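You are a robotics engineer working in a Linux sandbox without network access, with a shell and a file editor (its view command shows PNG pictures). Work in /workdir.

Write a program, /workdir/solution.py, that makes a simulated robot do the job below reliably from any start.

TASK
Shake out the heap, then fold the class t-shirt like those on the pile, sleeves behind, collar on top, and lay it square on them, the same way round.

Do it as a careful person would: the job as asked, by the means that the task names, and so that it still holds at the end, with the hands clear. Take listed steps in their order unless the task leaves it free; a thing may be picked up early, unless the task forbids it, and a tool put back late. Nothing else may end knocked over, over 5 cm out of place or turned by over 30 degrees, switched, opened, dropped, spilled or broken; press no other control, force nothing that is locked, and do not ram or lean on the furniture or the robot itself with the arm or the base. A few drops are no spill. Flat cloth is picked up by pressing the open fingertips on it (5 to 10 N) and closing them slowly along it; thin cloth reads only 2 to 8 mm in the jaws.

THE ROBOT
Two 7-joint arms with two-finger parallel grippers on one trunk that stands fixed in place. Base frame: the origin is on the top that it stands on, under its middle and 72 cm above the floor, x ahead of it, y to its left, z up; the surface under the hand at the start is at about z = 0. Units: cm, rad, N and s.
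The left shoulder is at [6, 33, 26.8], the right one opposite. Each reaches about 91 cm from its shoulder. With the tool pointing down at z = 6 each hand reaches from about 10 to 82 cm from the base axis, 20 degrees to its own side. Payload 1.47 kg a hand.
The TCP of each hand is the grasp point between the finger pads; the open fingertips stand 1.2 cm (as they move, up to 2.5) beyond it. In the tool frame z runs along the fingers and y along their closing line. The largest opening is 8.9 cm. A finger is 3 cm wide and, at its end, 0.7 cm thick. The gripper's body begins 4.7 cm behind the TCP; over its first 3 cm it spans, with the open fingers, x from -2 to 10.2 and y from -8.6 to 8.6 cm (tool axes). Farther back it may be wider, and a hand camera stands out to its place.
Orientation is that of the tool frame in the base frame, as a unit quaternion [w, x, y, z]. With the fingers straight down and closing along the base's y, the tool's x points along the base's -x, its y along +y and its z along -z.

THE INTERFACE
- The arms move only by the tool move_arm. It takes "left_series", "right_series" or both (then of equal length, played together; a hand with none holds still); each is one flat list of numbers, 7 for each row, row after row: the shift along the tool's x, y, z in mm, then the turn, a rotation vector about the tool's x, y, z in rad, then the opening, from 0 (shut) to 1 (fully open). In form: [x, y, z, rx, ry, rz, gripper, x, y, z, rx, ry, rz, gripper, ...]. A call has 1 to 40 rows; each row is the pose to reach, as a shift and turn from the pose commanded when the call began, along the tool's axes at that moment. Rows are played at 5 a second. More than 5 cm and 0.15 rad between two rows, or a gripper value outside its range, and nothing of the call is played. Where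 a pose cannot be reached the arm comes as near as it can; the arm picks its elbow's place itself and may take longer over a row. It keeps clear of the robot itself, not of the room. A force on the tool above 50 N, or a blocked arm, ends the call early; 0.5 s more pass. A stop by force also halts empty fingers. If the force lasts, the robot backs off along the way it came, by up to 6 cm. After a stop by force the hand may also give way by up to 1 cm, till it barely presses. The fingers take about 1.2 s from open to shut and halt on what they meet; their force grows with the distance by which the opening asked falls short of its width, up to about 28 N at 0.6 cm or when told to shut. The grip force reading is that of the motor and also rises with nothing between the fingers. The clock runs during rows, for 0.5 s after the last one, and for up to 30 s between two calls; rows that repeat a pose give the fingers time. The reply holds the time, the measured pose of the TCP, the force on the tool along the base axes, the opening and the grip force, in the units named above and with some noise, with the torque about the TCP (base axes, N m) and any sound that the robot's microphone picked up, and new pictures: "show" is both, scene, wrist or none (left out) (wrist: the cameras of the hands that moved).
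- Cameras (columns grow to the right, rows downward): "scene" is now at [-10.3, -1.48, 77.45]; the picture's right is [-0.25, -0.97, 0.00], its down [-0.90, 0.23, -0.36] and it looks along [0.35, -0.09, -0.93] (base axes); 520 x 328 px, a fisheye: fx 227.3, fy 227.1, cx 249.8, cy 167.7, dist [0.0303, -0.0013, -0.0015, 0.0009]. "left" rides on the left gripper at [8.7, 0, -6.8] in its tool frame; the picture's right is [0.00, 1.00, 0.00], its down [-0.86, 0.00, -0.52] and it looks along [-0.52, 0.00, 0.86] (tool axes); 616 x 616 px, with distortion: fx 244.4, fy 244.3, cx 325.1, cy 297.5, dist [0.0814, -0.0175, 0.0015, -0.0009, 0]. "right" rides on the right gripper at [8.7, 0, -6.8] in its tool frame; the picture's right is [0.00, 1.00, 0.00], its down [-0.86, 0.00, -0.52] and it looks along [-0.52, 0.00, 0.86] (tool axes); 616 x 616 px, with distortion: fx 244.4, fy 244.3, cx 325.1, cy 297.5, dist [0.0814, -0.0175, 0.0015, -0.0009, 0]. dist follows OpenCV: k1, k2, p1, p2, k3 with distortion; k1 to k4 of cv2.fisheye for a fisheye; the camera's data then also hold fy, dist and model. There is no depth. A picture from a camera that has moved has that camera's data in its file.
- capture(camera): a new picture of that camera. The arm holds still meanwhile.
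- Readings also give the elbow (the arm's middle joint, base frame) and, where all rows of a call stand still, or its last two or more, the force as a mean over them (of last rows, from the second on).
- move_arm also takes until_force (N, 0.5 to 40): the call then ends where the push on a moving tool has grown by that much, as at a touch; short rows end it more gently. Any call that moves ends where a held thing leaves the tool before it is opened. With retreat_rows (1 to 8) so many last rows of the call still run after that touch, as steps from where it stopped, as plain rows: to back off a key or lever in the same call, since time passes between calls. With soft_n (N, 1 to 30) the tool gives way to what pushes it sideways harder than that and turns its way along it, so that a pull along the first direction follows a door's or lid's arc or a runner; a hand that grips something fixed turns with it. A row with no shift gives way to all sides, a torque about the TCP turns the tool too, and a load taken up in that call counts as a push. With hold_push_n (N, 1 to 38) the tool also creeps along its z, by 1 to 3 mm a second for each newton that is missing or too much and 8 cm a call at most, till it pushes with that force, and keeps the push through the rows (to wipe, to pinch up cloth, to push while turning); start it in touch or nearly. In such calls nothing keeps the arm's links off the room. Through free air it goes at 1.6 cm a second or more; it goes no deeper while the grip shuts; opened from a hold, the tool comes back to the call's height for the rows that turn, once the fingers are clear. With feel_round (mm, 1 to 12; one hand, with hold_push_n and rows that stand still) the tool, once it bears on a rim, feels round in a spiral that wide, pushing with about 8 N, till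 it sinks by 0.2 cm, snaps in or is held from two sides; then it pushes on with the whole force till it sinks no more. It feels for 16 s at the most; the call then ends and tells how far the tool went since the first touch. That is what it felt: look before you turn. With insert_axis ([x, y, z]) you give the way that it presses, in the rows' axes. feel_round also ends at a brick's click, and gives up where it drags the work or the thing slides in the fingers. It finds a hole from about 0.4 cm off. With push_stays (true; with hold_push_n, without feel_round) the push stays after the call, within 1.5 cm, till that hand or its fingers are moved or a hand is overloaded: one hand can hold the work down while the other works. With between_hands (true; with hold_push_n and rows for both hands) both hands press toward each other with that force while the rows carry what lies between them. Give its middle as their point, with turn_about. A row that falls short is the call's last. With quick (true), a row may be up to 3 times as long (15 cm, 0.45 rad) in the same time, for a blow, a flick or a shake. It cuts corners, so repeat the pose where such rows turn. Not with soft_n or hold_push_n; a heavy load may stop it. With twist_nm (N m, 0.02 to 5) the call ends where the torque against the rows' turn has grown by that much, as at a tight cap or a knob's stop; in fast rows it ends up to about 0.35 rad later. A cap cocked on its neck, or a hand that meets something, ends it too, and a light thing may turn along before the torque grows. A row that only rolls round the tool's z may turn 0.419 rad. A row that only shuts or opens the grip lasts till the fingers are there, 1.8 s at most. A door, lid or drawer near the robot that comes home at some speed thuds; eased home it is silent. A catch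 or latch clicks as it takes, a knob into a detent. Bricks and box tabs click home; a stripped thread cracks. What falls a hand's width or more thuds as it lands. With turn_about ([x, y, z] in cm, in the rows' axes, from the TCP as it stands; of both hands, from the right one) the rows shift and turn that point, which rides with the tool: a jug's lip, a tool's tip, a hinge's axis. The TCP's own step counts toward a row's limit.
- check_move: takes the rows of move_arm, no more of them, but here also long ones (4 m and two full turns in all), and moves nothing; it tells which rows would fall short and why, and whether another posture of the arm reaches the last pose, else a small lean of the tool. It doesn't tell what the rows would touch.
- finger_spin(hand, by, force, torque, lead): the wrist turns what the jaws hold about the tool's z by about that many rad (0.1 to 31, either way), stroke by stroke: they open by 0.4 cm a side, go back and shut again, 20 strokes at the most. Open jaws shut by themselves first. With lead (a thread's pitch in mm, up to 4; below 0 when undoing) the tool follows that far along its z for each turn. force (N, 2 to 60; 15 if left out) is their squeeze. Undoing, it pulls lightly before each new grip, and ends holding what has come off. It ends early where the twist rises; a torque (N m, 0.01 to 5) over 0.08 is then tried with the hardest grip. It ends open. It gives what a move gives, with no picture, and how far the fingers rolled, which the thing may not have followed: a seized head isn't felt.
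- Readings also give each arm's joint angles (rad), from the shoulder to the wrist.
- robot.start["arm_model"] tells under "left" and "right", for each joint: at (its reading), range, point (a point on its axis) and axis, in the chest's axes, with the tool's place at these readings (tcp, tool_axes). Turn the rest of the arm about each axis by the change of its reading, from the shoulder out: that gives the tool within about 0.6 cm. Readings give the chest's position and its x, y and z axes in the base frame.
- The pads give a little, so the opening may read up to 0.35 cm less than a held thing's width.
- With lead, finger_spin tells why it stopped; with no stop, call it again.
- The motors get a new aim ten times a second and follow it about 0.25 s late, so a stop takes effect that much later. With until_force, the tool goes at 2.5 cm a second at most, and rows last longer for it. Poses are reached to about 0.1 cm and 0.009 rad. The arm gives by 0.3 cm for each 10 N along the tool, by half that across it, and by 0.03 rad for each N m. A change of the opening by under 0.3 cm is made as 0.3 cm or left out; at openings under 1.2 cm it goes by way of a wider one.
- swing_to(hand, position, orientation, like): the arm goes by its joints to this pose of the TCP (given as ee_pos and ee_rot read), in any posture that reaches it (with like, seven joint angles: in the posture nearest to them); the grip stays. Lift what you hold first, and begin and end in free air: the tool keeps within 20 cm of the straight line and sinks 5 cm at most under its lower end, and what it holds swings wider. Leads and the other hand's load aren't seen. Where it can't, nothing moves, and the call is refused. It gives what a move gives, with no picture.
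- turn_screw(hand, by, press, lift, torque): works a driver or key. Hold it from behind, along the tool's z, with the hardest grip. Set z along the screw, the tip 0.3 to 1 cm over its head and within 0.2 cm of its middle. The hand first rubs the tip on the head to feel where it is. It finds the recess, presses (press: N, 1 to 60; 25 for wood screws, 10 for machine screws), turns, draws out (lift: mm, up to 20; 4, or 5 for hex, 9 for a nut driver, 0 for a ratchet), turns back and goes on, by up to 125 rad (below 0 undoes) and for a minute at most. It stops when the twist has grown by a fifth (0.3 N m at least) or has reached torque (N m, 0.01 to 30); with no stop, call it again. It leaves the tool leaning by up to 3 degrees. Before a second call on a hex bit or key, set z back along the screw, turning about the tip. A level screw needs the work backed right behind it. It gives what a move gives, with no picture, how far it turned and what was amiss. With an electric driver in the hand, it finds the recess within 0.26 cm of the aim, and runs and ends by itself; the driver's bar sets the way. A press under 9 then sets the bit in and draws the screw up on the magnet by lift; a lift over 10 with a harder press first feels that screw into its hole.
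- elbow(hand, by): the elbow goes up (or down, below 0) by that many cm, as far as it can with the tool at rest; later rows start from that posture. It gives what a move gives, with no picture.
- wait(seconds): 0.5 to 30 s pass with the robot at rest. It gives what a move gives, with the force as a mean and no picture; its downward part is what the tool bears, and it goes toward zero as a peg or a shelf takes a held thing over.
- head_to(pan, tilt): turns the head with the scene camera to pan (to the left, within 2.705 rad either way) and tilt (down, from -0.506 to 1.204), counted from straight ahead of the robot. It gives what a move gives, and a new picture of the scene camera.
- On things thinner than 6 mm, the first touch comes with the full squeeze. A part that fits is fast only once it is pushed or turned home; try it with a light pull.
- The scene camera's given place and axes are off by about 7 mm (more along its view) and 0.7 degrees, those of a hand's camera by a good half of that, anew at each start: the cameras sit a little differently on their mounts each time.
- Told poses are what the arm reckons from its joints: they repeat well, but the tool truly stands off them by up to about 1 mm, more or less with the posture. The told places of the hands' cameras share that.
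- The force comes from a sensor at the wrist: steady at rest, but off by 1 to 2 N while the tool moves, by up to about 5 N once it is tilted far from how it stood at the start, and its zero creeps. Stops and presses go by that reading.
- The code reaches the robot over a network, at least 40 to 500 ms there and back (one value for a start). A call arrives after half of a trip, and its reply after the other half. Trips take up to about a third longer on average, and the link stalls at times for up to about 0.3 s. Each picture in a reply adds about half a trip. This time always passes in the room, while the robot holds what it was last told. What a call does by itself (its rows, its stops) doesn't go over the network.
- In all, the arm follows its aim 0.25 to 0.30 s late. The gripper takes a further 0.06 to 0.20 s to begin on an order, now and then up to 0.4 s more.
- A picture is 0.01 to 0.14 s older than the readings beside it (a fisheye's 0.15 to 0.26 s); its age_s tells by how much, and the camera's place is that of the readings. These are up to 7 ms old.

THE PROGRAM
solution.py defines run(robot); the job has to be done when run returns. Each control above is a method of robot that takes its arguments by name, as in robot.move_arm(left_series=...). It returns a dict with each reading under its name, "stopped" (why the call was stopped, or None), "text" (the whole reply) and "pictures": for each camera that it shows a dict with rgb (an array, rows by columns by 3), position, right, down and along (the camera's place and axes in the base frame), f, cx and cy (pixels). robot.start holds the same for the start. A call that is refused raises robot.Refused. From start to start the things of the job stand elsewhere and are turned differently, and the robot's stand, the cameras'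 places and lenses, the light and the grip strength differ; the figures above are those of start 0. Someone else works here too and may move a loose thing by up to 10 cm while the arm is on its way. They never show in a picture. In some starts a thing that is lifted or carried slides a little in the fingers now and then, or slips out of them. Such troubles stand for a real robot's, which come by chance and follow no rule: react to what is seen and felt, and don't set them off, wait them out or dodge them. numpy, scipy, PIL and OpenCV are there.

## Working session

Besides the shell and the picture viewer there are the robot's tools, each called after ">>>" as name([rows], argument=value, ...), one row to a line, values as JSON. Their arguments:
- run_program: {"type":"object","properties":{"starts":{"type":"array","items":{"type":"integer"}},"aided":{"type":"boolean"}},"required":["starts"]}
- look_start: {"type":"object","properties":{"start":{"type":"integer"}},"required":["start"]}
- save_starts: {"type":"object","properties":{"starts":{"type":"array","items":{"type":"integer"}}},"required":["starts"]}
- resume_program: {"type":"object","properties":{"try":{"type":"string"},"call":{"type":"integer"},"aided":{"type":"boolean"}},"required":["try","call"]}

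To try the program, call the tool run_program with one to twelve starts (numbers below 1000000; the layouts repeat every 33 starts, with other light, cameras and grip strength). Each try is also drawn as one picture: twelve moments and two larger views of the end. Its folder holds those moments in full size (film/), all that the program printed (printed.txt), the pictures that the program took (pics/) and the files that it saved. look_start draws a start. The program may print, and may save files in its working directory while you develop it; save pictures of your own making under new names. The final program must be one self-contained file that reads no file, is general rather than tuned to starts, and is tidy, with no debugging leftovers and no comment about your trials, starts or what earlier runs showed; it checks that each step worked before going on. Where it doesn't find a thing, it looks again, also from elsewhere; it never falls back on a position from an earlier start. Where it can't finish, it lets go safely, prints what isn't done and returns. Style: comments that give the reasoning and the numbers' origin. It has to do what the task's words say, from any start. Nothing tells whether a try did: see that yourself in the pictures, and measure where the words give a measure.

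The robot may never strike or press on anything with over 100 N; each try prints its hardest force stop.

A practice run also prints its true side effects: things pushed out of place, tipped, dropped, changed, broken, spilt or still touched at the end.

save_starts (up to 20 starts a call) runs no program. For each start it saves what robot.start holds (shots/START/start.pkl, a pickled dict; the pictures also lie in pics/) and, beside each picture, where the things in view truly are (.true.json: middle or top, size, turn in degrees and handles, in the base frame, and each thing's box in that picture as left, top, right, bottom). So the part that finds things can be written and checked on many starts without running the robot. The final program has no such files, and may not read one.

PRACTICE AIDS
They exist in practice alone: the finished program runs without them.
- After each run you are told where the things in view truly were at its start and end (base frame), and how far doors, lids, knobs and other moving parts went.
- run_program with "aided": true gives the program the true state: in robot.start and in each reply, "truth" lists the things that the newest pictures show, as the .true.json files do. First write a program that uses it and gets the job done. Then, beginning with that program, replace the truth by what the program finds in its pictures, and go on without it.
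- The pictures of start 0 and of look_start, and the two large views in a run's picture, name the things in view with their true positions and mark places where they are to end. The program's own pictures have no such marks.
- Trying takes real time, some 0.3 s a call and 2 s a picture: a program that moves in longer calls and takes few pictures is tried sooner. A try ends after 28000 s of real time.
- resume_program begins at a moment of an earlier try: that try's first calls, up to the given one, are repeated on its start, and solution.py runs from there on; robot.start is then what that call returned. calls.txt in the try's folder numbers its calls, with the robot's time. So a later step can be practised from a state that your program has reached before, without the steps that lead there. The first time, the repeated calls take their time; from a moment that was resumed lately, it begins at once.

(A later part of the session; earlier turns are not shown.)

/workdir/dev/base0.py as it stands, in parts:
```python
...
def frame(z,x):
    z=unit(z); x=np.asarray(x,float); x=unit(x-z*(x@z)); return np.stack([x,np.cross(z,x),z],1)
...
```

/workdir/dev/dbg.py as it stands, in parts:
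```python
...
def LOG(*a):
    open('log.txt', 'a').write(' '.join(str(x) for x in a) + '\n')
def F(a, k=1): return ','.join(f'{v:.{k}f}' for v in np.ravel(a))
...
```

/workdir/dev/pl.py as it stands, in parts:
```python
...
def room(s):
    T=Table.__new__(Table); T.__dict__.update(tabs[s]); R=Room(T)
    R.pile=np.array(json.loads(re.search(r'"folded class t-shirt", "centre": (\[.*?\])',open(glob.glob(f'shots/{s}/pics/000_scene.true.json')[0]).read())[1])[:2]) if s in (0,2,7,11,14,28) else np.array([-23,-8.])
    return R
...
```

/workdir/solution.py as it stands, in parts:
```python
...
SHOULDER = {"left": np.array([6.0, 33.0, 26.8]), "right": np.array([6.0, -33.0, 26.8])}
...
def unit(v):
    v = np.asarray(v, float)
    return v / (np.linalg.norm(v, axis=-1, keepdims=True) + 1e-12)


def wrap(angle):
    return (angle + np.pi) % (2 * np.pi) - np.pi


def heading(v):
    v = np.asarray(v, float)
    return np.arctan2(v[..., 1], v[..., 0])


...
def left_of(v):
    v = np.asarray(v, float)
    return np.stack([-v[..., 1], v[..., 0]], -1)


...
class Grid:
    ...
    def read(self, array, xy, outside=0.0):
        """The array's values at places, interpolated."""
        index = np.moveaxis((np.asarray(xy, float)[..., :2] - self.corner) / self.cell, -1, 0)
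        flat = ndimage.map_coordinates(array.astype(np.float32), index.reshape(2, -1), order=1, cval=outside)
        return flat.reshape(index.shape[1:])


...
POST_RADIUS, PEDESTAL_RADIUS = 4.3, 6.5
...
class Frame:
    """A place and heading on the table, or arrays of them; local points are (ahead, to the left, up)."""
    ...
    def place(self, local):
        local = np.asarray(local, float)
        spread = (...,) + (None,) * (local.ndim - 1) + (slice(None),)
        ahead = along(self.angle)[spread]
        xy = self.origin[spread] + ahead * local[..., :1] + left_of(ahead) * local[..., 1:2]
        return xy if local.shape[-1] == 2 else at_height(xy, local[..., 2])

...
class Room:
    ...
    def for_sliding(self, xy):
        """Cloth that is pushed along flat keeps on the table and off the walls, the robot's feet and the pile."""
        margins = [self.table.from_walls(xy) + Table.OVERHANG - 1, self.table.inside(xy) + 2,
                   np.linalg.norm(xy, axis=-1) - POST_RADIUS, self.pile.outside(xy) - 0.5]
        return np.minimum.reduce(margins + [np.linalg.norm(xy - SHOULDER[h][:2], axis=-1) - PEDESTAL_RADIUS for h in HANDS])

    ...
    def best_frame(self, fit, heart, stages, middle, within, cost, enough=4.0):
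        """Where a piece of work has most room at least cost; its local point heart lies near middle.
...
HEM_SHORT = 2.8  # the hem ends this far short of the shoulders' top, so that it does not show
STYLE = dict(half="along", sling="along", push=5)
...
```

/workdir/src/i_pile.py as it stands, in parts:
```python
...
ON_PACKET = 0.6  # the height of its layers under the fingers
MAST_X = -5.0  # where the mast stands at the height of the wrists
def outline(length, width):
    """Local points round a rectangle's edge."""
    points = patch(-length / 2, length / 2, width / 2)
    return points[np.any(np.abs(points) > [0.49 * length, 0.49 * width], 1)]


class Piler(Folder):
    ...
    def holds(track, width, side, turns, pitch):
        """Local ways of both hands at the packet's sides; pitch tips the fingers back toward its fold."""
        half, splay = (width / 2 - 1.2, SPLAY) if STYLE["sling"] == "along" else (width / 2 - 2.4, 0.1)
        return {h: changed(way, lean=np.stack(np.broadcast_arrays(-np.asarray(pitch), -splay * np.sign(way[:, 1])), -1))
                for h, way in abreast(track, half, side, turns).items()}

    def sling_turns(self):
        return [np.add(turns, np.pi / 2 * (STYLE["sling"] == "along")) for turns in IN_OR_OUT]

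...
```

```bash
cd /workdir; cat src/h_fold.py src/i_pile.py; cat dev/dbg.py dev/e12.py
```

```text
# ---------------------------------------------------------------- folding

PITCH = 0.7  # so far the fingers tip back as they lay a flap down, or its end would stay doubled over
SPLAY = 0.2  # so far two hands that work side by side lean apart
SLACK = 0.8  # a flap's end is set down this much short of its mirror image: the bend and the pinch use cloth
HEM_SHORT = 2.8  # the hem ends this far short of the shoulders' top, so that it does not show
STYLE = dict(half="along", sling="along", push=5)


def arc(start, end, turn, splay, land):
    """A local way that turns a flap over; it stays a little lower than the flap is long, so as not to drag."""
    shares, stroke = np.linspace(0, 1, 9), np.subtract(end, start)
    xy = start + np.outer(1 - np.cos(np.pi * shares), stroke) / 2
    z = ON_CLOTH + 0.42 * np.linalg.norm(stroke) * np.sin(np.pi * shares) + land * shares
    return pose(at_height(xy, z), heading(stroke) + turn, splay - PITCH * np.outer(shares, unit(stroke)))


class Folder(Layer):
    def fold_over(self, frame, moves, span=PINCH_SPAN, splay=0.0, land=0.8, across=1.6):
        """Carries the cloth at the local start of each move to its end: with both hands at once if they have room."""
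        middle, options, costs = np.mean([start for start, _ in moves], 0), [], []
        for hands in (HANDS, HANDS[::-1]):
            for turns in ANY_WAY if len(moves) == 2 else QUARTERS[:, None]:
                options.append(frame.ways({h: arc(start, end, turn, splay * unit(middle - start), land)
                                           for h, (start, end), turn in zip(hands, moves, turns)}))
                # Jaws that close along the edge can tip back; across it they cannot.
                costs.append(across * np.sum(np.sin(turns) ** 2))
        _, ways, room = self.choose(options, costs, from_pinch(9), enough=1.5, tries=6)
        if room < -0.5 and len(moves) == 2:
            for move in moves:
                self.fold_over(frame, [move], span, 0.0, land)
        elif room < -1.5:
            raise Setback("no hand has room to fold the shirt")
        else:
            self.pinch(at_row(ways, 0), span, frame.place([20, 0]))
            self.move(at_row(ways, slice(1, None)), step=3)
            self.let_go(*ways, span=span)

    def fold_sides(self, view, frame, length, width):
        """Folds each side over onto the back, by its sleeve and its corner of the hem at once."""
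        half = self.room.pile.width / 2 + 0.4
        for s in (1, -1):
            tip, outward = corner(view.points, along(frame.angle + s * (np.pi / 2 - 0.3)))
            starts = [frame.local(tip - 2.2 * outward), np.array([2.2, s * (width / 2 - 1.8)])]
            # The flap at the hem is so narrow that it tends to spring back, so it is turned in 0.7 cm more.
            self.fold_over(frame, [(start, [start[0], s * (2 * line + SLACK) - start[1]])
                                   for start, line in zip(starts, (half, half - 0.7))])
            view = self.look(frame.place(patch(0, length, 16)), level=0.8)
        return view

    def fold_in_half(self, view, frame):
        """Lays the hem on the shoulders; returns the view of the packet."""
        frame, length, _ = squared(view.points, frame)
        local = frame.local(view.points)
        right, left = np.median(edges(local, [2, 3, 4]), 1)
        if STYLE["half"] == "along":
            starts = [np.array([1.8, left - 1.2]), np.array([1.8, right + 1.2])]
            self.fold_over(frame, [(start, [length - HEM_SHORT - 1.8 - SLACK, start[1]]) for start in starts], 4.0, SPLAY, 1.8)
        else:
            starts = [np.array([1.2, left - 2.2]), np.array([1.2, right + 2.2])]
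            self.fold_over(frame, [(start, [length - HEM_SHORT - 2.5, start[1]]) for start in starts], 4.0, 0.1, 1.8, -1.6)
        view = self.look(frame.place(patch(length / 2, length, 10)), level=1.5)
        return view, frame


# ---------------------------------------------------------------- onto the pile

# The mast stands between the place for folding and the pile, and cloth held in two hands cannot pass it;
# held in one, the packet would fall apart. So it is pushed past the mast, lying flat, and lifted from there.
ON_PACKET = 0.6  # the height of its layers under the fingers
MAST_X = -5.0  # where the mast stands at the height of the wrists


def outline(length, width):
    """Local points round a rectangle's edge."""
    points = patch(-length / 2, length / 2, width / 2)
    return points[np.any(np.abs(points) > [0.49 * length, 0.49 * width], 1)]


class Piler(Folder):
    def see_packet(self, frame):
        """The frame in the middle of the packet that is expected near frame, its length and its width."""
        view = self.look(frame.place(patch(-11, 11, 10)), level=1.5)
        frame, length, width = squared(view.points, frame)
        return Frame(frame.place([length / 2, 0]), frame.angle), length, width

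    @staticmethod
    def holds(track, width, side, turns, pitch):
        """Local ways of both hands at the packet's sides; pitch tips the fingers back toward its fold."""
        half, splay = (width / 2 - 1.2, SPLAY) if STYLE["sling"] == "along" else (width / 2 - 2.4, 0.1)
        return {h: changed(way, lean=np.stack(np.broadcast_arrays(-np.asarray(pitch), -splay * np.sign(way[:, 1])), -1))
                for h, way in abreast(track, half, side, turns).items()}

    def sling_turns(self):
        return [np.add(turns, np.pi / 2 * (STYLE["sling"] == "along")) for turns in IN_OR_OUT]

    def find_station(self, packet, length, width):
        """Where the packet has room beside the pile, with its open end in reach of both hands."""
        pile, edge = self.room.pile, outline(length, width)
        beyond = np.sign(pile.frame.origin[0] - MAST_X)
        track = [(length / 2 - HEM_SHORT, ON_PACKET)]

        def cost(frames):
            corners = frames.place([(track[0][0], b) for b in (-width / 2, width / 2)])
            wrong_side = np.maximum(3 - beyond * (corners[..., 0] - MAST_X), 0).max(-1)
            return (wrong_side + 0.7 * np.abs(wrap(frames.angle + np.pi - pile.frame.angle))
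                    + 0.02 * np.linalg.norm(frames.origin - packet.origin, axis=-1))

        options = [self.holds(track, width, side, turns, pitch) for side in (1, -1) for turns in self.sling_turns()
                   for pitch in ((0.0, 0.3) if STYLE["sling"] == "along" else (0.0, 0.12))]
        return self.room.best_frame(lambda frames: self.room.for_sliding(frames.place(edge)).min(-1) + 1, (0, 0), [options],
                                    pile.frame.origin, 40, cost, enough=2.5)[0]

    def push(self, frames, length, width):
        """Presses the open fingertips on the packet's middle and slides it through frames."""
        edge = outline(length, width)

        def margins(ways):
            (way,) = ways.values()
            cloth = self.room.for_sliding(Frame(way[..., :2], way[..., TURN]).place(edge))
            return np.concatenate([self.margins(ways), cloth + 1], -1)

        keys = pose([at_height(frame.origin, ON_PACKET) for frame in frames], np.unwrap([frame.angle for frame in frames]), opening=7)
        way = resampled(keys, np.linspace(0, len(keys) - 1, 13))
        give = np.outer([0] + [1] * 11 + [0], (2, 0, 0.2, 0, 0)) + (0, 0, 0, 0.15, 0.02)
        options = [{h: facing(h, way + pose(turn=turn))} for h in HANDS for turn in (0, np.pi)]
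        _, ways, room = self.choose(options, give=give, enough=1.5, margins=margins)
        if room < -2:
            raise Setback("there is no room to push the packet along")
        ((hand, way),) = ways.items()
        self.travel({hand: way[0]})
        self.play({hand: [self.where(hand)] * 5}, hold_push_n=STYLE["push"])
        self.go({hand: way[1:] + pose((self.where(hand) - way[0])[Z] * UP)}, step=2, hold_push_n=STYLE["push"])
        self.let_go(hand, span=7)

    def tow(self, packet, length, width):
        """Brings the packet to its station, through the gap between the post and a pedestal; returns it as then seen."""
        station = self.find_station(packet, length, width)
        pedestal = min(SHOULDER.values(), key=lambda p: np.linalg.norm(p[:2] - station.origin))[:2]
        middle = unit(pedestal) * (np.linalg.norm(pedestal) + POST_RADIUS - PEDESTAL_RADIUS) / 2
        gate = Frame(middle, heading(left_of(pedestal) * np.sign(left_of(pedestal) @ (self.room.pile.frame.origin - middle))))
        mouth = Frame(gate.place([-17, 0]), gate.angle)
        for _ in range(6):
            if np.linalg.norm(packet.origin - station.origin) < 1.5 and abs(wrap(packet.angle - station.angle)) < 0.12:
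                break
            ahead, aside = gate.local(packet.origin)
            if ahead > -6 or gate.local(station.origin)[0] < -17:
                frames = [packet, station]
            elif abs(aside) < 4 and abs(wrap(packet.angle - gate.angle)) < 0.3:
                frames = [packet, Frame(gate.place([-6, 0]), gate.angle), station]
            else:
                frames = [packet, mouth]
            self.push(frames, length, width)
            packet, length, width = self.see_packet(frames[-1])
        return packet, length, width

    def put_on_pile(self, packet, length, width):
        """Lifts the packet by the corners of its open end and lays it on the pile as one turns a page."""
        pile = self.room.pile
        inset = HEM_SHORT if STYLE["sling"] == "along" else 2.2
        hang, front = length - inset, length / 2 - inset
        high = pile.height + hang + 3.5
        target = Frame(pile.frame.origin, packet.angle + wrap(pile.frame.angle + np.pi - packet.angle))
        lift = [(front, ON_PACKET), (front, 6), (front, 13), (front, 20)]
        shares = np.linspace(0, 1, 7)
        lay = np.c_[length / 2 - shares * (hang + 0.5 - SLACK), pile.height + 2 + (hang - 2.5) * (1 - shares ** 1.4)]
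        options, costs = [], []
        for side in (1, -1):
            for turns in self.sling_turns():
                for first, last in [(a, b) for a in (0.0, 0.3) for b in (-0.5, 0.0, 0.5)]:
                    start = packet.ways(self.holds(lift, width, side, turns, first))
                    end = target.ways(self.holds(np.vstack([(length / 2, high), lay]), width, side, turns, last * np.r_[0, shares]))
                    for h in HANDS:
                        end[h] = changed(end[h], turn=start[h][0, TURN] + target.angle - packet.angle)
                    ways = joined(start, swing(at_row(start, -1), at_row(end, 0)), at_row(end, slice(1, None)))
                    options.append({h: facing(h, way) for h, way in ways.items()})
                    costs.append(first + 0.7 * (last + 0.5))
        _, ways, room = self.choose(options, costs, from_pinch(16), enough=1.5, tries=8)
        if room < -2:
            raise Setback("there is no room to lift the packet onto the pile")
        self.slung = ways
        self.pinch(at_row(ways, 0), 4.5)
        self.move(at_row(ways, slice(1, 9)), step=3, show="both")
        self.move(at_row(ways, slice(9, None)), step=2.5, show="both")
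        self.move({h: self.where(h) - pose(1.2 * UP) for h in HANDS}, until_force=4)
        self.let_go(*HANDS, span=4.5)

# ---- development only
import time, pickle, sys, os
_T0 = time.time(); _N = [0]; LIMIT = [1e9]
class Overtime(BaseException): pass
def LOG(*a):
    open('log.txt', 'a').write(' '.join(str(x) for x in a) + '\n')
def F(a, k=1): return ','.join(f'{v:.{k}f}' for v in np.ravel(a))
def who(n=2, skip=('go', 'play', 'call', 'move', '_logged', 'who', 'wrapper')):
    fr = sys._getframe(1); names = []
    while fr and len(names) < n:
        if fr.f_code.co_name not in skip and fr.f_code.co_name[0] not in '_<': names.append(fr.f_code.co_name)
        fr = fr.f_back
    return '<'.join(names)
_call = Arms.call
def _logged(self, name, **kw):
    if time.time() - _T0 > LIMIT[0]: raise Overtime()
    l = _call(self, name, **kw); _N[0] += 1
    LOG(f"{_N[0]} [{time.time()-_T0:.0f} t={l['t']:.1f} c={time.process_time():.0f}] {who()} " + ' '.join(f"{h[0].upper()} {F(self.where(h)[:6])} w{l[h+'_grip_width']} F{l[h+'_wrist_force'][2]:.0f} q{F(l[h+'_joint angles'])}" for h in HANDS), (l.get('stopped') or '')[:150], ' '.join(x[:200] for x in l['text'].split('\n') if 'short' in x))
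    return l
Arms.call = _logged
def truth(r, tag=''):
    T = [t for t in r.get('truth', []) if 'teal' in t['name']]
    if not T: return None
    T = T[0]; LOG(f"   truth {tag} own {T['own_corners']} neck {T['neck']} open {T['lies_open']} top {T['top_z']} corners {T['corners']}"); return T
def ident(robot):
    for s in range(33):
        d = pickle.load(open(f'/workdir/shots/{s}/start.pkl', 'rb'))
        if np.allclose(d['left_ee_pos'], robot.start['left_ee_pos'], atol=.1) and np.allclose(d['right_ee_pos'], robot.start['right_ee_pos'], atol=.1): return s
_V = [0]
def snap(view, tag, marks=(), half=32):
    c = view.colours; g = np.exp(c[..., 2]); im = np.clip(np.stack([g * np.exp(c[..., 1]), g, g * np.exp(c[..., 0])], -1) * 1.15, 0, 255).astype('u1')
    im[~view.seen] = 40
    if hasattr(view, 'mask'):
        im[view.mask & ~ndimage.binary_erosion(view.mask)] = (255, 255, 0)
        if view.area(view.mask) < 600 and max(box(view.points)[2:]) < 30: half = 20
    im = np.ascontiguousarray(im)
    for m in marks:
        i = (np.asarray(m)[:2] - view.grid.corner) / view.grid.cell; cv2.circle(im, (int(i[1]), int(i[0])), 1, (0, 0, 255), -1)
    n = im.shape[0] // 2; k = min(n, int(half / view.grid.cell)); im = im[n - k:n + k, n - k:n + k][::-1, ::-1]
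    _V[0] += 1; cv2.imwrite(f'v{_V[0]:02d}_{tag}.png', im)
def after(cls, name, f):
    o = getattr(cls, name)
    def wrapper(self, *a, **k):
        r = o(self, *a, **k); f(self, r, *a); return r
    setattr(cls, name, wrapper)
def _looked(self, view, *a):
    if view is None: LOG('   nothing seen'); return
    T = truth(self.shot, 'look')
    snap(view, f'{_N[0]}' + who(1)[:9], T['own_corners'] + [T['neck']] if T else ())
after(Eyes, 'look', _looked)
def _picture(self, camera):
    self.shot = self.robot.capture(camera=camera); _N[0] += 1; return self.shot['pictures'][camera]
Arms.picture = _picture
def _chosen(self, r, *a):
    lean = max(np.linalg.norm(w[0, LEAN]) for w in r[1].values())
    if who(1) not in ('let_go', 'measure_pile') and (r[2] < .9 or who(1) in ('fold_over', 'push', 'put_on_pile')): LOG('   room', who(1), ''.join(h[0] for h in r[1]), r[0], round(float(r[2]), 1), 'lean0', F(lean, 2))
after(Hands, 'choose', _chosen)
after(Hands, 'find_way', lambda self, r, *a: r[1] > 1.2 and LOG('   lack', ''.join(h[0] for h in r[0]), F(r[1])))
def _flat(self, r, view, edge):
    f, l, w = squared(view.points, edge, .08, .5); a, b = edges(f.local(view.points), np.linspace(.05, .85, 9) * l)
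    LOG('   flat' if r else '   notflat', F([l, w]), 'area', round(view.area(view.mask)), 'print', round(view.area(view.orange() & view.mask)), F(b, 0), F(-a, 0))
after(Layer, 'lies_flat', _flat)
after(Piler, 'see_packet', lambda self, r, f: LOG('   packet', F(r[0].origin), F(np.degrees(wrap(r[0].angle)), 0), F(r[1:]), 'off', F(f.local(r[0].origin)), F(np.degrees(wrap(r[0].angle - f.angle)), 0)))
after(Piler, 'find_station', lambda self, r, *a: LOG('   station', F(r.origin), F(np.degrees(wrap(r.angle)), 0)))
after(Piler, 'pinch', lambda self, r, *a: who(1) in ('fold_over', 'put_on_pile') and LOG('   held', F([self.width(h) for h in HANDS if h in self.holding], 2)))
def guarded(f):
    def run(robot):
        import traceback
        try: f(robot)
        except Overtime: LOG('OVERTIME')
        except Exception: LOG(traceback.format_exc())
    return run
def end_view(j, tag='end'):
    pile = j.room.pile
    hand, q, _ = j.viewpoint(pile.frame.origin + 14 * along(np.arange(12) * np.pi / 6), HANDS, level=3.0)
    pic = j.photograph(hand, q); snap(View([(pic, ())], pile.frame.origin, 7.5, half=20, cell=.125), tag, pile.frame.place(outline(22.9, 18.9)))
    T = truth(j.shot, 'end')
    if T: LOG('END corners', F(pile.frame.local(T['corners'])), 'neck', F(pile.frame.local(T['neck'])), 'top', T['top_z'])
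def keep(j):
    pickle.dump({k: (v if k != 'room' else None) for k, v in dict(table=vars(j.room.table), pile=(j.room.pile.frame.origin, j.room.pile.frame.angle, j.room.pile.length, j.room.pile.width, j.room.pile.height), area=j.last_seen, zone=j.zone).items()}, open('state.pkl', 'wb'))

@guarded
def run(robot):
    j = Piler(robot); sid = ident(robot); order = [1, 3, 4, 5, 9, 12, 13, 15, 6, 8, 10, 0]; k = order.index(sid) if sid in order else 0
    STYLE.update(half=('along', 'across')[k % 3 == 2], sling=('along', 'across')[k % 2], push=(4, 7)[k // 2 % 2])
    if 'VAR' in globals(): STYLE.update(VAR)
    j.survey(); p = j.room.pile
    LOG('pile', F(p.frame.origin), F(np.degrees(p.frame.angle)), F([p.length, p.width, p.height]), *STYLE.values())
    j.plan_opening(); j.plan_laying()
    LOG('final', *[f'{s}: {F(f.origin)} {F(np.degrees(wrap(f.angle)), 0)}' for s, f in j.laying.items()])
    j.call('head_to', pan=0 if j.zone[0] > 0 else -2.7, tilt=1.2); LIMIT[0] = 2100
    for attempt in range(6):
        try:
            flat = j.lay_flat(j.look(j.last_seen, level=2.0)); break
        except Setback as e:
            LOG('SETBACK', e); j.let_go(*j.holding, rise=3); j.last_seen = j.zone + patch(-25, 25, 25)
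    else: return
    keep(j); LOG('FLAT'); LIMIT[0] = 1e9
    view = j.fold_sides(*flat); LOG('strip', F(squared(view.points, flat[1])[1:]))
    view, frame = j.fold_in_half(view, flat[1])
    frame, length, width = squared(view.points, frame); LOG('PACKET', F([length, width])); keep(j)
    j.call('head_to', pan=2.2 if j.zone[0] > 0 else .7, tilt=1.2)
    packet = j.tow(Frame(frame.place([length / 2, 0]), frame.angle), length, width); LOG('STATION'); keep(j)
    j.put_on_pile(*packet)
    end_view(j)
```

```bash
cd /workdir; cat dev/mock.py dev/mocks.sh dev/lg.sh dev/vs.py; ls v; ls runs | tail -30
```

```text
import sys,pickle,os,json,re,glob,time
# mock.py layout [pile x,y,deg] [k=v ...]: the geometry of a run, with cloth that does what it should
S=int(sys.argv[1]); tag=sys.argv[1]; os.makedirs(f'/tmp/mock{tag}',exist_ok=True)
code=open('/workdir/solution.py').read(); os.chdir(f'/tmp/mock{tag}'); os.system('rm -f *')
exec(code)
VAR=dict(a.split('=') for a in sys.argv[2:] if '=' in a)
tabs=pickle.load(open('/workdir/dev/tabs.pkl','rb'))
for f in glob.glob('/workdir/runs/0*/state.pkl'):
    n=int(f.split('start')[1].split('/')[0])%33
    if n not in tabs: tabs[n]=pickle.load(open(f,'rb'))['table']
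for n in (8,9): tabs.setdefault(n,tabs[13])
PILES={1:(-26.7,-18,-47),3:(-20,-16.3,-70),4:(-18.4,-13.7,-25),5:(-19.7,-14.2,-74),6:(-24.7,-9.8,-30),8:(-22.3,-9.5,-12),9:(-20.2,-7.3,-39),10:(-23.4,-3.1,-66),12:(-19.3,-10.6,-15),13:(-21.6,-9.3,-33),15:(-16.3,-10.3,-51)}
for f in glob.glob(f'/workdir/shots/{S}/pics/*.true.json'):
    for t in json.load(open(f))['things']:
        if 'folded' in t['name']: PILES[S]=(*t.get('centre',t.get('middle'))[:2],t['yaw']+90)
famA=S in (0,2,7,11,14,28)
P=PILES.get(S,(-23,-8,-45)); P=[eval(a) for a in sys.argv[2:] if ',' in a][0] if any(',' in a for a in sys.argv[2:]) else P
PF=Frame(P[:2],np.radians(P[2]))
CL=[np.array([43,-38.] if famA else [20,2.])+along(np.arange(12)*np.pi/6)*[9,11]]
def inside(poly,xy):
    g=Grid((0,0),100,.25); im=np.zeros(g.xy.shape[:2],'u1'); cv2.fillPoly(im,[np.round((poly-g.corner)/.25)[:,::-1].astype('i4')],1); i=np.clip(((xy-g.corner)/.25).astype(int),0,799); return im[i[...,0],i[...,1]]>0
class Rob:
    class Refused(Exception): pass
    def __init__(s):
        s.start=pickle.load(open(f'/workdir/shots/{S}/start.pkl','rb')); s.now=dict(s.start); s.a=Arms(s); s.turn={h:s.a.where(h)[TURN] for h in HANDS}; s.t0=time.process_time(); s.T=0
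    def reply(s,dt): s.T+=dt; s.now=dict(s.now,t=s.T+time.process_time()-s.t0,stopped=None,text=''); return s.now
    def move_arm(s,show=None,quick=False,**k):
        s.a.now=s.now; s.now=dict(s.now)
        for h in HANDS:
            if h+'_series' not in k: continue
            rows=np.reshape(k[h+'_series'],(-1,7)); p,ax=s.a.measured(h); lim=3 if quick else 1
            d=np.diff(np.r_[np.zeros((1,7)),rows],axis=0); assert np.linalg.norm(d[:,:3],axis=1).max()<=50*lim and len(rows)<=40
            prev=Rotation.identity()
            for r in rows:
                R=Rotation.from_rotvec(r[3:6]); assert (prev.inv()*R).magnitude()<=.15*lim,(prev.inv()*R).magnitude(); prev=R
                A=ax@R.as_matrix(); lean=unit(A[:2,2])*np.arccos(min(1,-A[2,2])); up=Rotation.from_rotvec(at_height(left_of(lean),0)).as_matrix()@A
                s.turn[h]+=wrap(heading(up[:,0])-s.turn[h]); q=p+ax@r[:3]/10; b=bearing(h,q-24.7*A[:,2])
                if abs(s.turn[h]-b)>3.05 and s.T>4: LOG('!! roll',h,s.turn[h]-b)
            x,y,z,w=Rotation.from_matrix(A).as_quat(); s.now[h+'_ee_pos']=list(q); s.now[h+'_ee_rot']=[w,x,y,z]; s.now[h+'_grip_width']=round(max(rows[-1,6]*8.9,.4),1)
            s.now[h+'_joint angles']=[0]*6+[(s.turn[h]-b)*SIDES[h]]
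        return s.reply(len(rows)*.2+.8)
    def check_move(s,**k): return {'text':'every row is in reach','every row is in reach':1}
    def swing_to(s,**k): return s.reply(1)
    def wait(s,seconds): return s.reply(seconds)
    def head_to(s,**k): return s.reply(2)
    def capture(s,camera):
        t=time.process_time()
        s.a.now=s.now; p,ax=s.a.measured(camera); pic=dict(s.start['pictures'][camera]); pic.update(position=p+ax@[8.7,0,-6.8],right=ax@[0,1,0],down=ax@unit([-.86,0,-.52]),along=ax@unit([-.52,0,.86]),dist=[0]*5)
        v,u=np.mgrid[:616,:616].astype('f4'); rays=pic['along']+((u-pic['cx'])/pic['f'])[...,None]*pic['right']+((v-pic['cy'])/pic['fy'])[...,None]*pic['down']
        hit=lambda z:(pic['position']+rays*((z-pic['position'][2])/np.minimum(rays[...,2:],-.05)))[...,:2]
        im=np.zeros((616,616,3),'u1')+np.array([190,150,85],'u1'); im[inside(CL[0],hit(.8))]=(45,100,80)
        l=PF.local(hit(5.8)); im[(abs(l[...,0])<10.9)&(abs(l[...,1])<9)]=(45,100,80); im[(abs(l[...,0]+5)<3)&(abs(l[...,1])<4)]=(210,130,40)
        pic['rgb']=im; s.t0+=time.process_time()-t; return dict(s.reply(.4),pictures={camera:pic})
def sym(p): p=np.array(p,float); return np.r_[p,p[::-1]*[1,-1]]
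def tinit(self,v): self.__dict__.update(tabs[S])
Table.__init__=tinit
Eyes.cloth_on_table=lambda self,s:[Grid(CL[0].mean(0),8,1).xy.reshape(-1,2)[::2],PF.place(patch(-11,11,9)).repeat(9,0)]
def hook(cls,name,f):
    o=getattr(cls,name)
    def wrapper(self,*a,**k): f(self,*a,**k); return o(self,*a,**k)
    setattr(cls,name,wrapper)
def put(p): CL[0]=p
hook(Opener,'draw_out',lambda j,h,w:put(j.drawing[h].place(sym([(-5,1),(5,7),(30,2)]))))
cnt=[0]
def sp(j):
    cnt[0]+=1; CL[0]=j.spreading[0].place(sym([(-1,15),(18,15),(24,22),(27,20)]) if cnt[0]>1 else np.array([(1,8),(22,22),(27,20),(27,-20),(22,-22)]))
hook(Opener,'spread',sp)
T=sym([(-1,5),(3,15),(7,23),(15,20),(15,15.3),(40,15.3)])
def lk(j,expected,*a,**k):
    if who(1)=='lay_by_hem':
        f=min(j.laying.values(),key=lambda f:np.abs(f.place(SHIRT)-expected).sum()); put(f.place(T)); lk.f=f; lk.n=0
    if who(1)=='fold_sides':
        lk.n+=1; put(lk.f.place(np.clip(T,[-9,-9.4],[99,99 if lk.n==1 else 9.4])))
    if who(1)=='fold_in_half': put(lk.f.place(np.clip(T,[-9,-9.4],[20.5,9.4])))
_who=who
def who(n=2): return _who(n,('go','play','call','move','_logged','who','wrapper','lk'))
hook(Eyes,'look',lk)
hook(Piler,'push',lambda j,frames,*a:put(frames[-1].place(sym([(-10.7,9.4),(10.7,9.4)]))))
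if 'face' in VAR:
    _l=Layer.lay_by_hem; _o=View.orange
    def lay(j,view,*a): view.orange=lambda:view.mask; return _l(j,view,*a)
    Layer.lay_by_hem=lay
ident=lambda r:S
PUSH=[]
hook(Eyes,'survey',lambda j:globals().__setitem__('J',j))
after(Hands,'choose',lambda j,r,*a:who(1)=='push' and PUSH.extend(r[1].values()))
after(Room,'best_frame',lambda j,r,*a:LOG('bf',F(r[1])))
run(Rob())
if 'J' in globals():
    H=300; g=Grid((0,0) if famA else (8,-2),62,124/H); t=J.room.table; im=np.full(g.xy.shape[:2]+(3,),60,'u1')
    im[t.inside(g.xy)>0]=(110,170,210); im[t.from_walls(g.xy)+3<0]=(200,200,200); im[J.room.pile.outside(g.xy)<0]=(80,130,30)
    PX=lambda p:tuple(int(v) for v in ((np.asarray(p)[:2]-g.corner)/g.cell)[::-1])
    for h in HANDS: cv2.circle(im,PX(SHOULDER[h]),int(6.5/g.cell),(255,255,255),-1)
    cv2.circle(im,PX((0,0)),int(4.3/g.cell),(0,0,0),-1)
    poly=lambda p,c,cl=True:cv2.polylines(im,[np.array([PX(q) for q in p])],cl,c,1)
    poly(PF.place([(0,0),(11,0)]),(0,0,0))
    for s,f in J.laying.items(): poly(f.place(T),(255,0,0) if s>0 else (0,0,255))
    poly(J.spreading[0].place(sym([(-1,15),(18,15),(24,22),(27,20)])),(0,255,255))
    for w in PUSH:
        for q in w[::3]: poly(Frame(q[:2],q[3]).place(sym([(-10.7,9.4),(10.7,9.4)])),(0,90,0))
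    if hasattr(J,'slung'):
        for h,w in J.slung.items():
            for q in w: poly([q[:2],flange(q)[:2]],(255,0,255) if h=='left' else (255,255,255))
    im=np.ascontiguousarray(im[::-1,::-1]); cv2.putText(im,tag,(2,14),0,.5,(0,0,255),2); cv2.imwrite('plan.png',im)
cd /workdir; export OMP_NUM_THREADS=1 OPENBLAS_NUM_THREADS=1; echo "$@" | tr ' ' '\n' | xargs -P2 -I{} sh -c "python3 dev/mock.py {} $MV"
for s in "$@"; do echo "== $s $(grep -v '^[0-9]' /tmp/mock$s/log.txt | grep -v '^pile\|^laid\|packet.*off\|^None\|File\|Traceback\|held\|   flat\|^FLAT\|^strip\|^PACKET\|^STATION' | tr -s ' ' | tr '\n' ';' | sed 's/room //g; s/lean0 //g; s/fold_over/f/g' | cut -c1-${W:-620}) $(grep '^[0-9]' /tmp/mock$s/log.txt | tail -1 | cut -c1-40)"; done
python3 - "$@" <<'P'
import sys,cv2,numpy as np,os
ims=[cv2.imread(f'/tmp/mock{s}/plan.png') for s in sys.argv[1:] if os.path.exists(f'/tmp/mock{s}/plan.png')]; N=min(5,len(ims)); ims+=[ims[0]*0]*(-len(ims)%N)
cv2.imwrite('v/a.jpg',np.vstack([np.hstack(ims[i:i+N]) for i in range(0,len(ims),N)]))
P
# lg.sh run starts...: the lines of the log that are not calls, and the calls that stopped
r=$1; shift
for s in "$@"; do echo "== $s: $(sed -e 's/ q[-0-9.,]*//g' runs/${r}_start$s/log.txt | grep -v 'truth look\|^final\|Traceback\|File \|\^\^\|^\[\]' | awk '/^[0-9]+ \[/{n=$1; if ($0 ~ /stopped|short|blocked/ && $0 !~ /as much as was asked/) print substr($0,1,260); next} {print "@" n " " substr($0,1,150)}' | tr -s ' ' | tr '\n' ';')"; done
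import sys,glob,cv2,numpy as np
# vs.py run size starts... : one row of top views for each start
run=sys.argv[1]; H=int(sys.argv[2]); rows=[]; N=1560//H
for s in sys.argv[3:]:
    s,*sl=s.split(':'); fs=sorted(glob.glob(f'runs/{run}_start{s}/v[0-9]*.png'))
    if sl: fs=fs[slice(*[int(x) if x else None for x in (sl+[''])[:2]])]
    for f in fs:
        im=cv2.resize(cv2.imread(f),(H,H),interpolation=cv2.INTER_AREA); cv2.putText(im,s+' '+f.split('/')[-1][4:-4],(2,11),0,.42,(255,255,255),1); rows.append(im)
rows+=[rows[0]*0]*(-len(rows)%N)
cv2.imwrite('v/a.jpg',np.vstack([np.hstack(rows[i:i+N]) for i in range(0,len(rows),N)]),[cv2.IMWRITE_JPEG_QUALITY,90])
a.jpg
a.png
b.jpg
sheet0.jpg
sheet1.jpg
sheet2.jpg
tops.jpg
009_start14
009_start15
009_start3
009_start4
009_start5
009_start6
009_start8
009_start9
010_start1
010_start12
010_start13
010_start15
010_start3
010_start34
010_start35
010_start4
010_start5
010_start6
010_start8
010_start9
011_start1
011_start10
011_start12
011_start15
011_start3
011_start4
011_start5
011_start6
011_start8
011_start9
```

View /workdir/v/a.jpg

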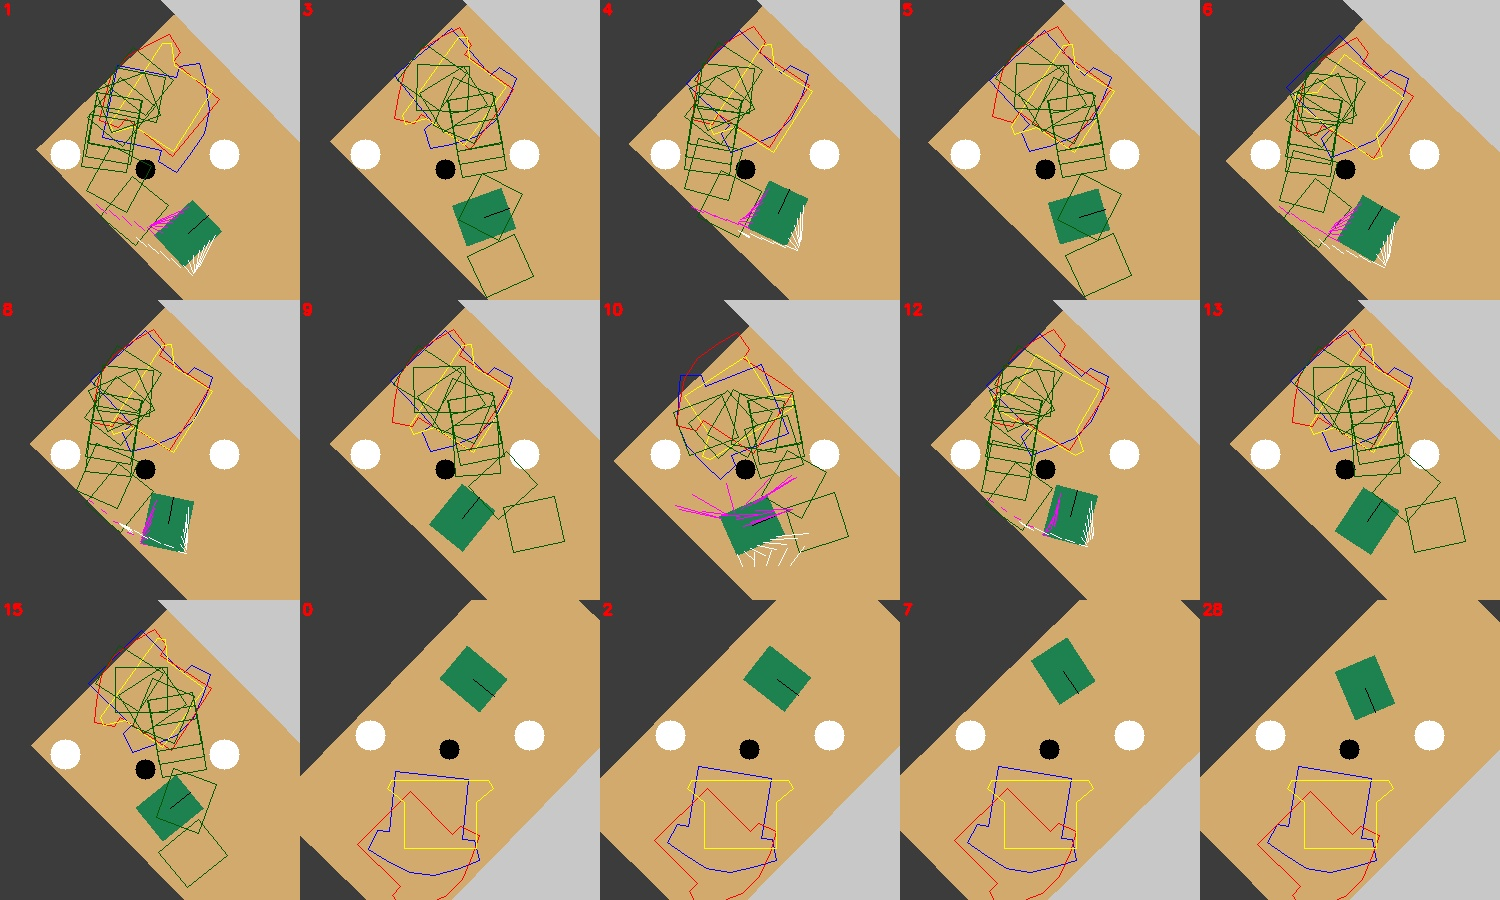

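```bash
cd /workdir; python3 - <<'P'
s=open('src/i_pile.py').read()
a=s.index('    def find_station'); b=s.index('    def push')
s=s[:a]+'''    def gates(self):
        """Frames in the gaps between the post and the pedestals, heading toward the pile's side of the robot."""
        for shoulder in SHOULDER.values():
            pedestal = shoulder[:2]
            middle = unit(pedestal) * (np.linalg.norm(pedestal) + POST_RADIUS - PEDESTAL_RADIUS) / 2
            yield Frame(middle, heading(left_of(pedestal) * np.sign(left_of(pedestal)[0] * self.room.pile.frame.origin[0])))

    def find_station(self, length, width):
        """A gate, and a place beyond it where both hands get at the packet's open end."""
        pile, edge, plans = self.room.pile, outline(length, width), []
        beyond = np.sign(pile.frame.origin[0] - MAST_X)
        track = [(length / 2 - HEM_SHORT, ON_PACKET)]
        options = [self.holds(track, width, side, turns, pitch) for side in (1, -1) for turns in self.sling_turns()
                   for pitch in ((0.0, 0.3) if STYLE["sling"] == "along" else (0.0, 0.12))]
        for gate in self.gates():
            def fit(frames):
                way = [Frame(gate.origin + share * (frames.origin - gate.origin),
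                             gate.angle + share ** 2 * wrap(frames.angle - gate.angle)) for share in (0.4, 0.7, 1)]
                return np.min([self.room.for_sliding(step.place(edge)).min(-1) for step in way], 0) + 1.5

            def cost(frames):
                corners = frames.place([(track[0][0], b) for b in (-width / 2, width / 2)])
                wrong_side = np.maximum(3 - beyond * (corners[..., 0] - MAST_X), 0).max(-1)
                return (wrong_side + 0.7 * np.abs(wrap(frames.angle + np.pi - pile.frame.angle))
                        + 0.5 * np.abs(wrap(frames.angle - gate.angle)) + 0.04 * np.linalg.norm(frames.origin - gate.origin, axis=-1))

            station, margin = self.room.best_frame(fit, (0, 0), [options], gate.place([12, 0]), 16, cost, enough=2.5)
            plans.append((margin - cost(station), gate, station))
        return max(plans, key=lambda plan: plan[0])[1:]

'''+s[b:]
a=s.index('        station = self.find_station(packet'); b=s.index('        mouth = ')
s=s[:a]+'        gate, station = self.find_station(length, width)\n'+s[b:]
open('src/i_pile.py','w').write(s)
d=open('dev/dbg.py').read()
d=d.replace("LOG('   station', F(r.origin), F(np.degrees(wrap(r.angle)), 0))","LOG('   station', F(r[1].origin), F(np.degrees(wrap(r[1].angle)), 0))")
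open('dev/dbg.py','w').write(d)
P
cat src/*.py dev/dbg.py dev/e12.py > solution.py; MV="sling=along half=along" bash dev/mocks.sh 1 3 4 5 6 8 9 10 12 13 15
```

```text
== 1 bf 2.9;bf 2.2;bf 4.0;bf 4.0;bf 0.6;bf 2.5;final 1: 19.7,-24.5 78 -1: 42.3,9.8 -129; f lr 0 1.5 0.00; f rl 16 1.4 0.00; f lr 8 1.4 0.20;bf 1.4;bf 0.1; station -9.0,12.2 -171; push l 1 0.8 0.00; push l 1 0.9 0.00; put_on_pile lr 41 1.5 0.36; 104 [18 t=240.6 c=18] follow<travel L -1
== 3 bf 3.6;bf 2.9;bf 4.0;bf 4.0;bf 2.2;bf 3.6;final 1: 17.6,-16.3 39 -1: 43.9,13.1 -126; f lr 0 1.2 0.00; f rl 16 1.3 0.01; f lr 8 1.4 0.20;bf 0.6;bf -0.6; station -6.4,12.2 -177; push l 1 1.3 0.00; push l 1 0.2 0.00; put_on_pile lr 29 0.7 0.38; 105 [16 t=243.7 c=16] follow<travel L -1
== 4 bf 2.8;bf 2.8;bf 4.0;bf 4.0;bf 2.2;bf 3.4;final 1: 18.2,-15.0 45 -1: 43.7,15.1 -123; f lr 0 1.2 0.00; f rl 18 0.6 0.24; f lr 8 1.3 0.20;bf 0.6;bf -2.4; station -7.6,13.6 174; push l 1 0.6 0.00; push l 1 0.1 0.00; put_on_pile lr 26 1.4 0.20; 100 [13 t=240.8 c=14] follow<travel L -1
== 5 bf 3.4;bf 2.8;bf 4.0;bf 4.0;bf 2.7;bf 3.5;final 1: 17.5,-15.1 42 -1: 44.5,13.9 -126; f lr 0 1.2 0.00; f rl 18 1.0 0.15; f lr 8 1.4 0.20;bf 0.5;bf -0.6; station -7.6,13.6 174; push l 1 1.2 0.00; push l 1 0.1 0.00; put_on_pile lr 28 0.5 0.36; 106 [18 t=250.8 c=19] follow<travel L -1
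== 6 bf 1.3;bf 1.5;bf 4.0;bf 4.0;bf -0.2;bf 1.6;final 1: 16.2,-15.0 45 -1: 39.1,13.7 -123; f lr 0 1.5 0.03; f rl 16 1.4 0.02; f lr 0 1.5 0.20;bf 1.4;bf -0.6; station -9.0,13.6 -180; push r 2 0.6 0.00; push l 1 1.3 0.00; put_on_pile lr 25 1.3 0.20; 108 [15 t=255.4 c=15] follow<travel L -1
== 8 bf 3.0;bf 2.7;bf 4.0;bf 4.0;bf 2.1;bf 2.9;final 1: 17.5,-15.7 42 -1: 42.5,15.1 -123; f lr 0 1.2 0.00; f lr 10 0.7 0.23; f rl 16 1.3 0.20;bf 0.6;bf -1.1; station -7.6,13.6 174; push r 2 0.3 0.00; push l 1 0.1 0.00; put_on_pile lr 25 0.9 0.20; 100 [15 t=236.9 c=15] follow<travel L -1
== 9 bf 3.0;bf 2.7;bf 4.0;bf 4.0;bf 2.1;bf 2.9;final 1: 17.5,-15.7 42 -1: 42.5,15.1 -123; f lr 0 1.2 0.00; f lr 10 0.7 0.23; f rl 16 1.4 0.20;bf 0.6;bf -1.9; station -7.6,13.6 174; push r 2 0.3 0.00; push l 1 0.1 0.00; put_on_pile lr 25 0.3 0.20; 101 [19 t=237.3 c=19] follow<travel L -1
== 10 bf 0.2;bf 1.3;bf 4.0;bf 4.0;bf -1.5;bf -1.0;final 1: 14.8,25.1 -69 -1: 41.1,21.7 -123; lay_by_hem lr 6 0.8 0.11; f lr 8 0.3 0.13; f lr 2 0.2 0.14; f rl 24 1.2 0.20;bf 0.5;bf -0.3; station -6.4,13.6 174; push r 2 1.5 0.00; push l 1 0.1 0.00; put_on_pile lr 25 0.7 0.22; 106 [16 t=248.3 c=16] follow<travel L -1
== 12 bf 2.4;bf 2.5;bf 4.0;bf 4.0;bf 1.8;bf 2.9;final 1: 17.0,-15.0 45 -1: 42.5,15.1 -123; f lr 0 1.2 0.00; f rl 16 1.4 0.03; f lr 8 1.4 0.20;bf 0.6;bf -2.6; station -7.6,13.6 174; push l 1 0.1 0.00; push l 1 0.1 0.00; put_on_pile lr 26 0.5 0.20; 103 [15 t=245.5 c=15] follow<travel L -1
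== 13 bf 3.0;bf 2.7;bf 4.0;bf 4.0;bf 2.1;bf 2.9;final 1: 17.5,-15.7 42 -1: 42.5,15.1 -123; f lr 0 1.2 0.00; f rl 18 0.9 0.18; f lr 8 1.4 0.20;bf 0.6;bf -1.3; station -7.6,13.6 174; push l 1 0.6 0.00; push l 1 0.1 0.00; put_on_pile lr 25 0.9 0.20; 99 [13 t=239.7 c=13] follow<travel L -16
== 15 bf 2.8;bf 2.1;bf 4.0;bf 4.0;bf 1.3;bf 2.6;final 1: 18.2,-15.8 45 -1: 42.5,14.5 -123; f lr 0 1.2 0.00; f rl 18 0.6 0.24; f rl 16 1.3 0.20;bf 0.6;bf -3.1; station -7.6,13.6 174; push r 2 -0.4 0.00; push l 1 0.5 0.00; put_on_pile lr 26 0.7 0.20; 104 [14 t=244.2 c=15] follow<travel L -1
```

```bash
cd /workdir; MV="sling=across half=across face=1" W=700 bash dev/mocks.sh 1 3 4 9 10 15 0 7
```

```text
== 1 bf 2.9;bf 2.2;bf 4.0;bf 4.0;bf 0.6;bf 2.5;final 1: 19.7,-24.5 78 -1: 42.3,9.8 -129; f rl 18 1.1 0.08; f rl 24 1.2 0.00; f rl 21 1.3 0.10;bf 0.7;bf -0.3; station -7.6,13.6 174; push l 1 1.5 0.00; push l 1 0.5 0.00; put_on_pile lr 35 1.5 0.32; 103 [15 t=237.9 c=15] follow<travel L -1
== 3 bf 3.6;bf 2.9;bf 4.0;bf 4.0;bf 2.2;bf 3.6;final 1: 17.6,-16.3 39 -1: 43.9,13.1 -126; f rl 16 1.2 0.02; f rl 20 1.2 0.00; f rl 21 1.4 0.10;bf 0.3;bf -1.2; station -13.0,12.2 135; push r 3 1.5 0.00; push l 1 0.2 0.00; put_on_pile lr 32 1.2 0.16; 103 [13 t=238.1 c=14] follow<travel L -1
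== 4 bf 2.8;bf 2.8;bf 4.0;bf 4.0;bf 2.2;bf 3.4;final 1: 18.2,-15.0 45 -1: 43.7,15.1 -123; f rl 18 1.2 0.00; f rl 20 1.2 0.00; f rl 21 1.4 0.10;bf 0.7;bf -2.4; station -7.6,13.6 177; push r 3 1.5 0.00; push l 1 0.1 0.00; put_on_pile lr 35 1.4 0.32; 103 [12 t=236.3 c=12] follow<travel L -1
== 9 bf 3.0;bf 2.7;bf 4.0;bf 4.0;bf 2.1;bf 2.9;final 1: 17.5,-15.7 42 -1: 42.5,15.1 -123; f rl 18 1.2 0.10; f rl 20 1.2 0.00; f rl 21 1.4 0.10;bf 0.6;bf -1.8; station -7.6,13.6 174; push r 3 1.5 0.00; push l 1 0.1 0.00; put_on_pile lr 31 0.5 0.15; 102 [13 t=233.6 c=13] follow<travel L -1
== 10 bf 0.2;bf 1.3;bf 4.0;bf 4.0;bf -1.5;bf -1.0;final 1: 14.8,25.1 -69 -1: 41.1,21.7 -123; lay_by_hem lr 5 0.8 0.11; f lr 0 1.0 0.15; f rl 16 1.1 0.09; f lr 15 0.6 0.11;bf 0.6;bf 0.5; station -13.0,16.2 162; push r 2 -3.8 0.00; def wrapper(self,*a,**k): f(self,*a,**k); return o(self,*a,**k); ~^^^^^^^^^^^^^;Setback: there is no to push the packet along;; 81 [11 t=189.6 c=11] run<run L 34.0,16.3
== 15 bf 2.8;bf 2.1;bf 4.0;bf 4.0;bf 1.3;bf 2.6;final 1: 18.2,-15.8 45 -1: 42.5,14.5 -123; f rl 18 1.4 0.05; f rl 20 1.2 0.00; f rl 21 1.4 0.10;bf 0.7;bf -3.7; station -7.6,13.6 177; push r 3 1.5 0.00; push l 1 0.5 0.00; put_on_pile lr 35 0.9 0.32; 105 [13 t=236.9 c=13] follow<travel L -2
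== 0 bf -0.9;bf -1.4;bf 4.0;bf 4.0;bf -1.8;bf -6.5;final 1: -50.3,11.4 -6 -1: -56.4,-1.0 45; f rl 18 -0.5 0.31; f rl 26 0.1 0.50; f rl 19 0.7 0.23;bf 2.4;bf 0.9; station 10.6,13.3 -9; push l 0 1.5 0.00; push l 0 1.4 0.00; put_on_pile lr 6 1.0 0.16; 99 [12 t=226.1 c=12] follow<travel L 27.
== 7 bf -0.9;bf -1.6;bf 4.0;bf 4.0;bf -2.1;bf -6.4;final 1: -48.7,12.7 -9 -1: -55.0,0.2 45; f rl 18 -0.9 0.28; f l 0 -0.1 0.31; f l 1 0.6 0.27; f rl 26 0.2 0.45; f rl 23 -0.2 0.49;bf 2.5;bf 1.3; station 10.6,13.3 -9; push l 0 1.5 0.00; push l 0 1.4 0.00; put_on_pile lr 14 1.4 0.10; 103 [12 t=238.8 c=12] follow<travel L 29
```

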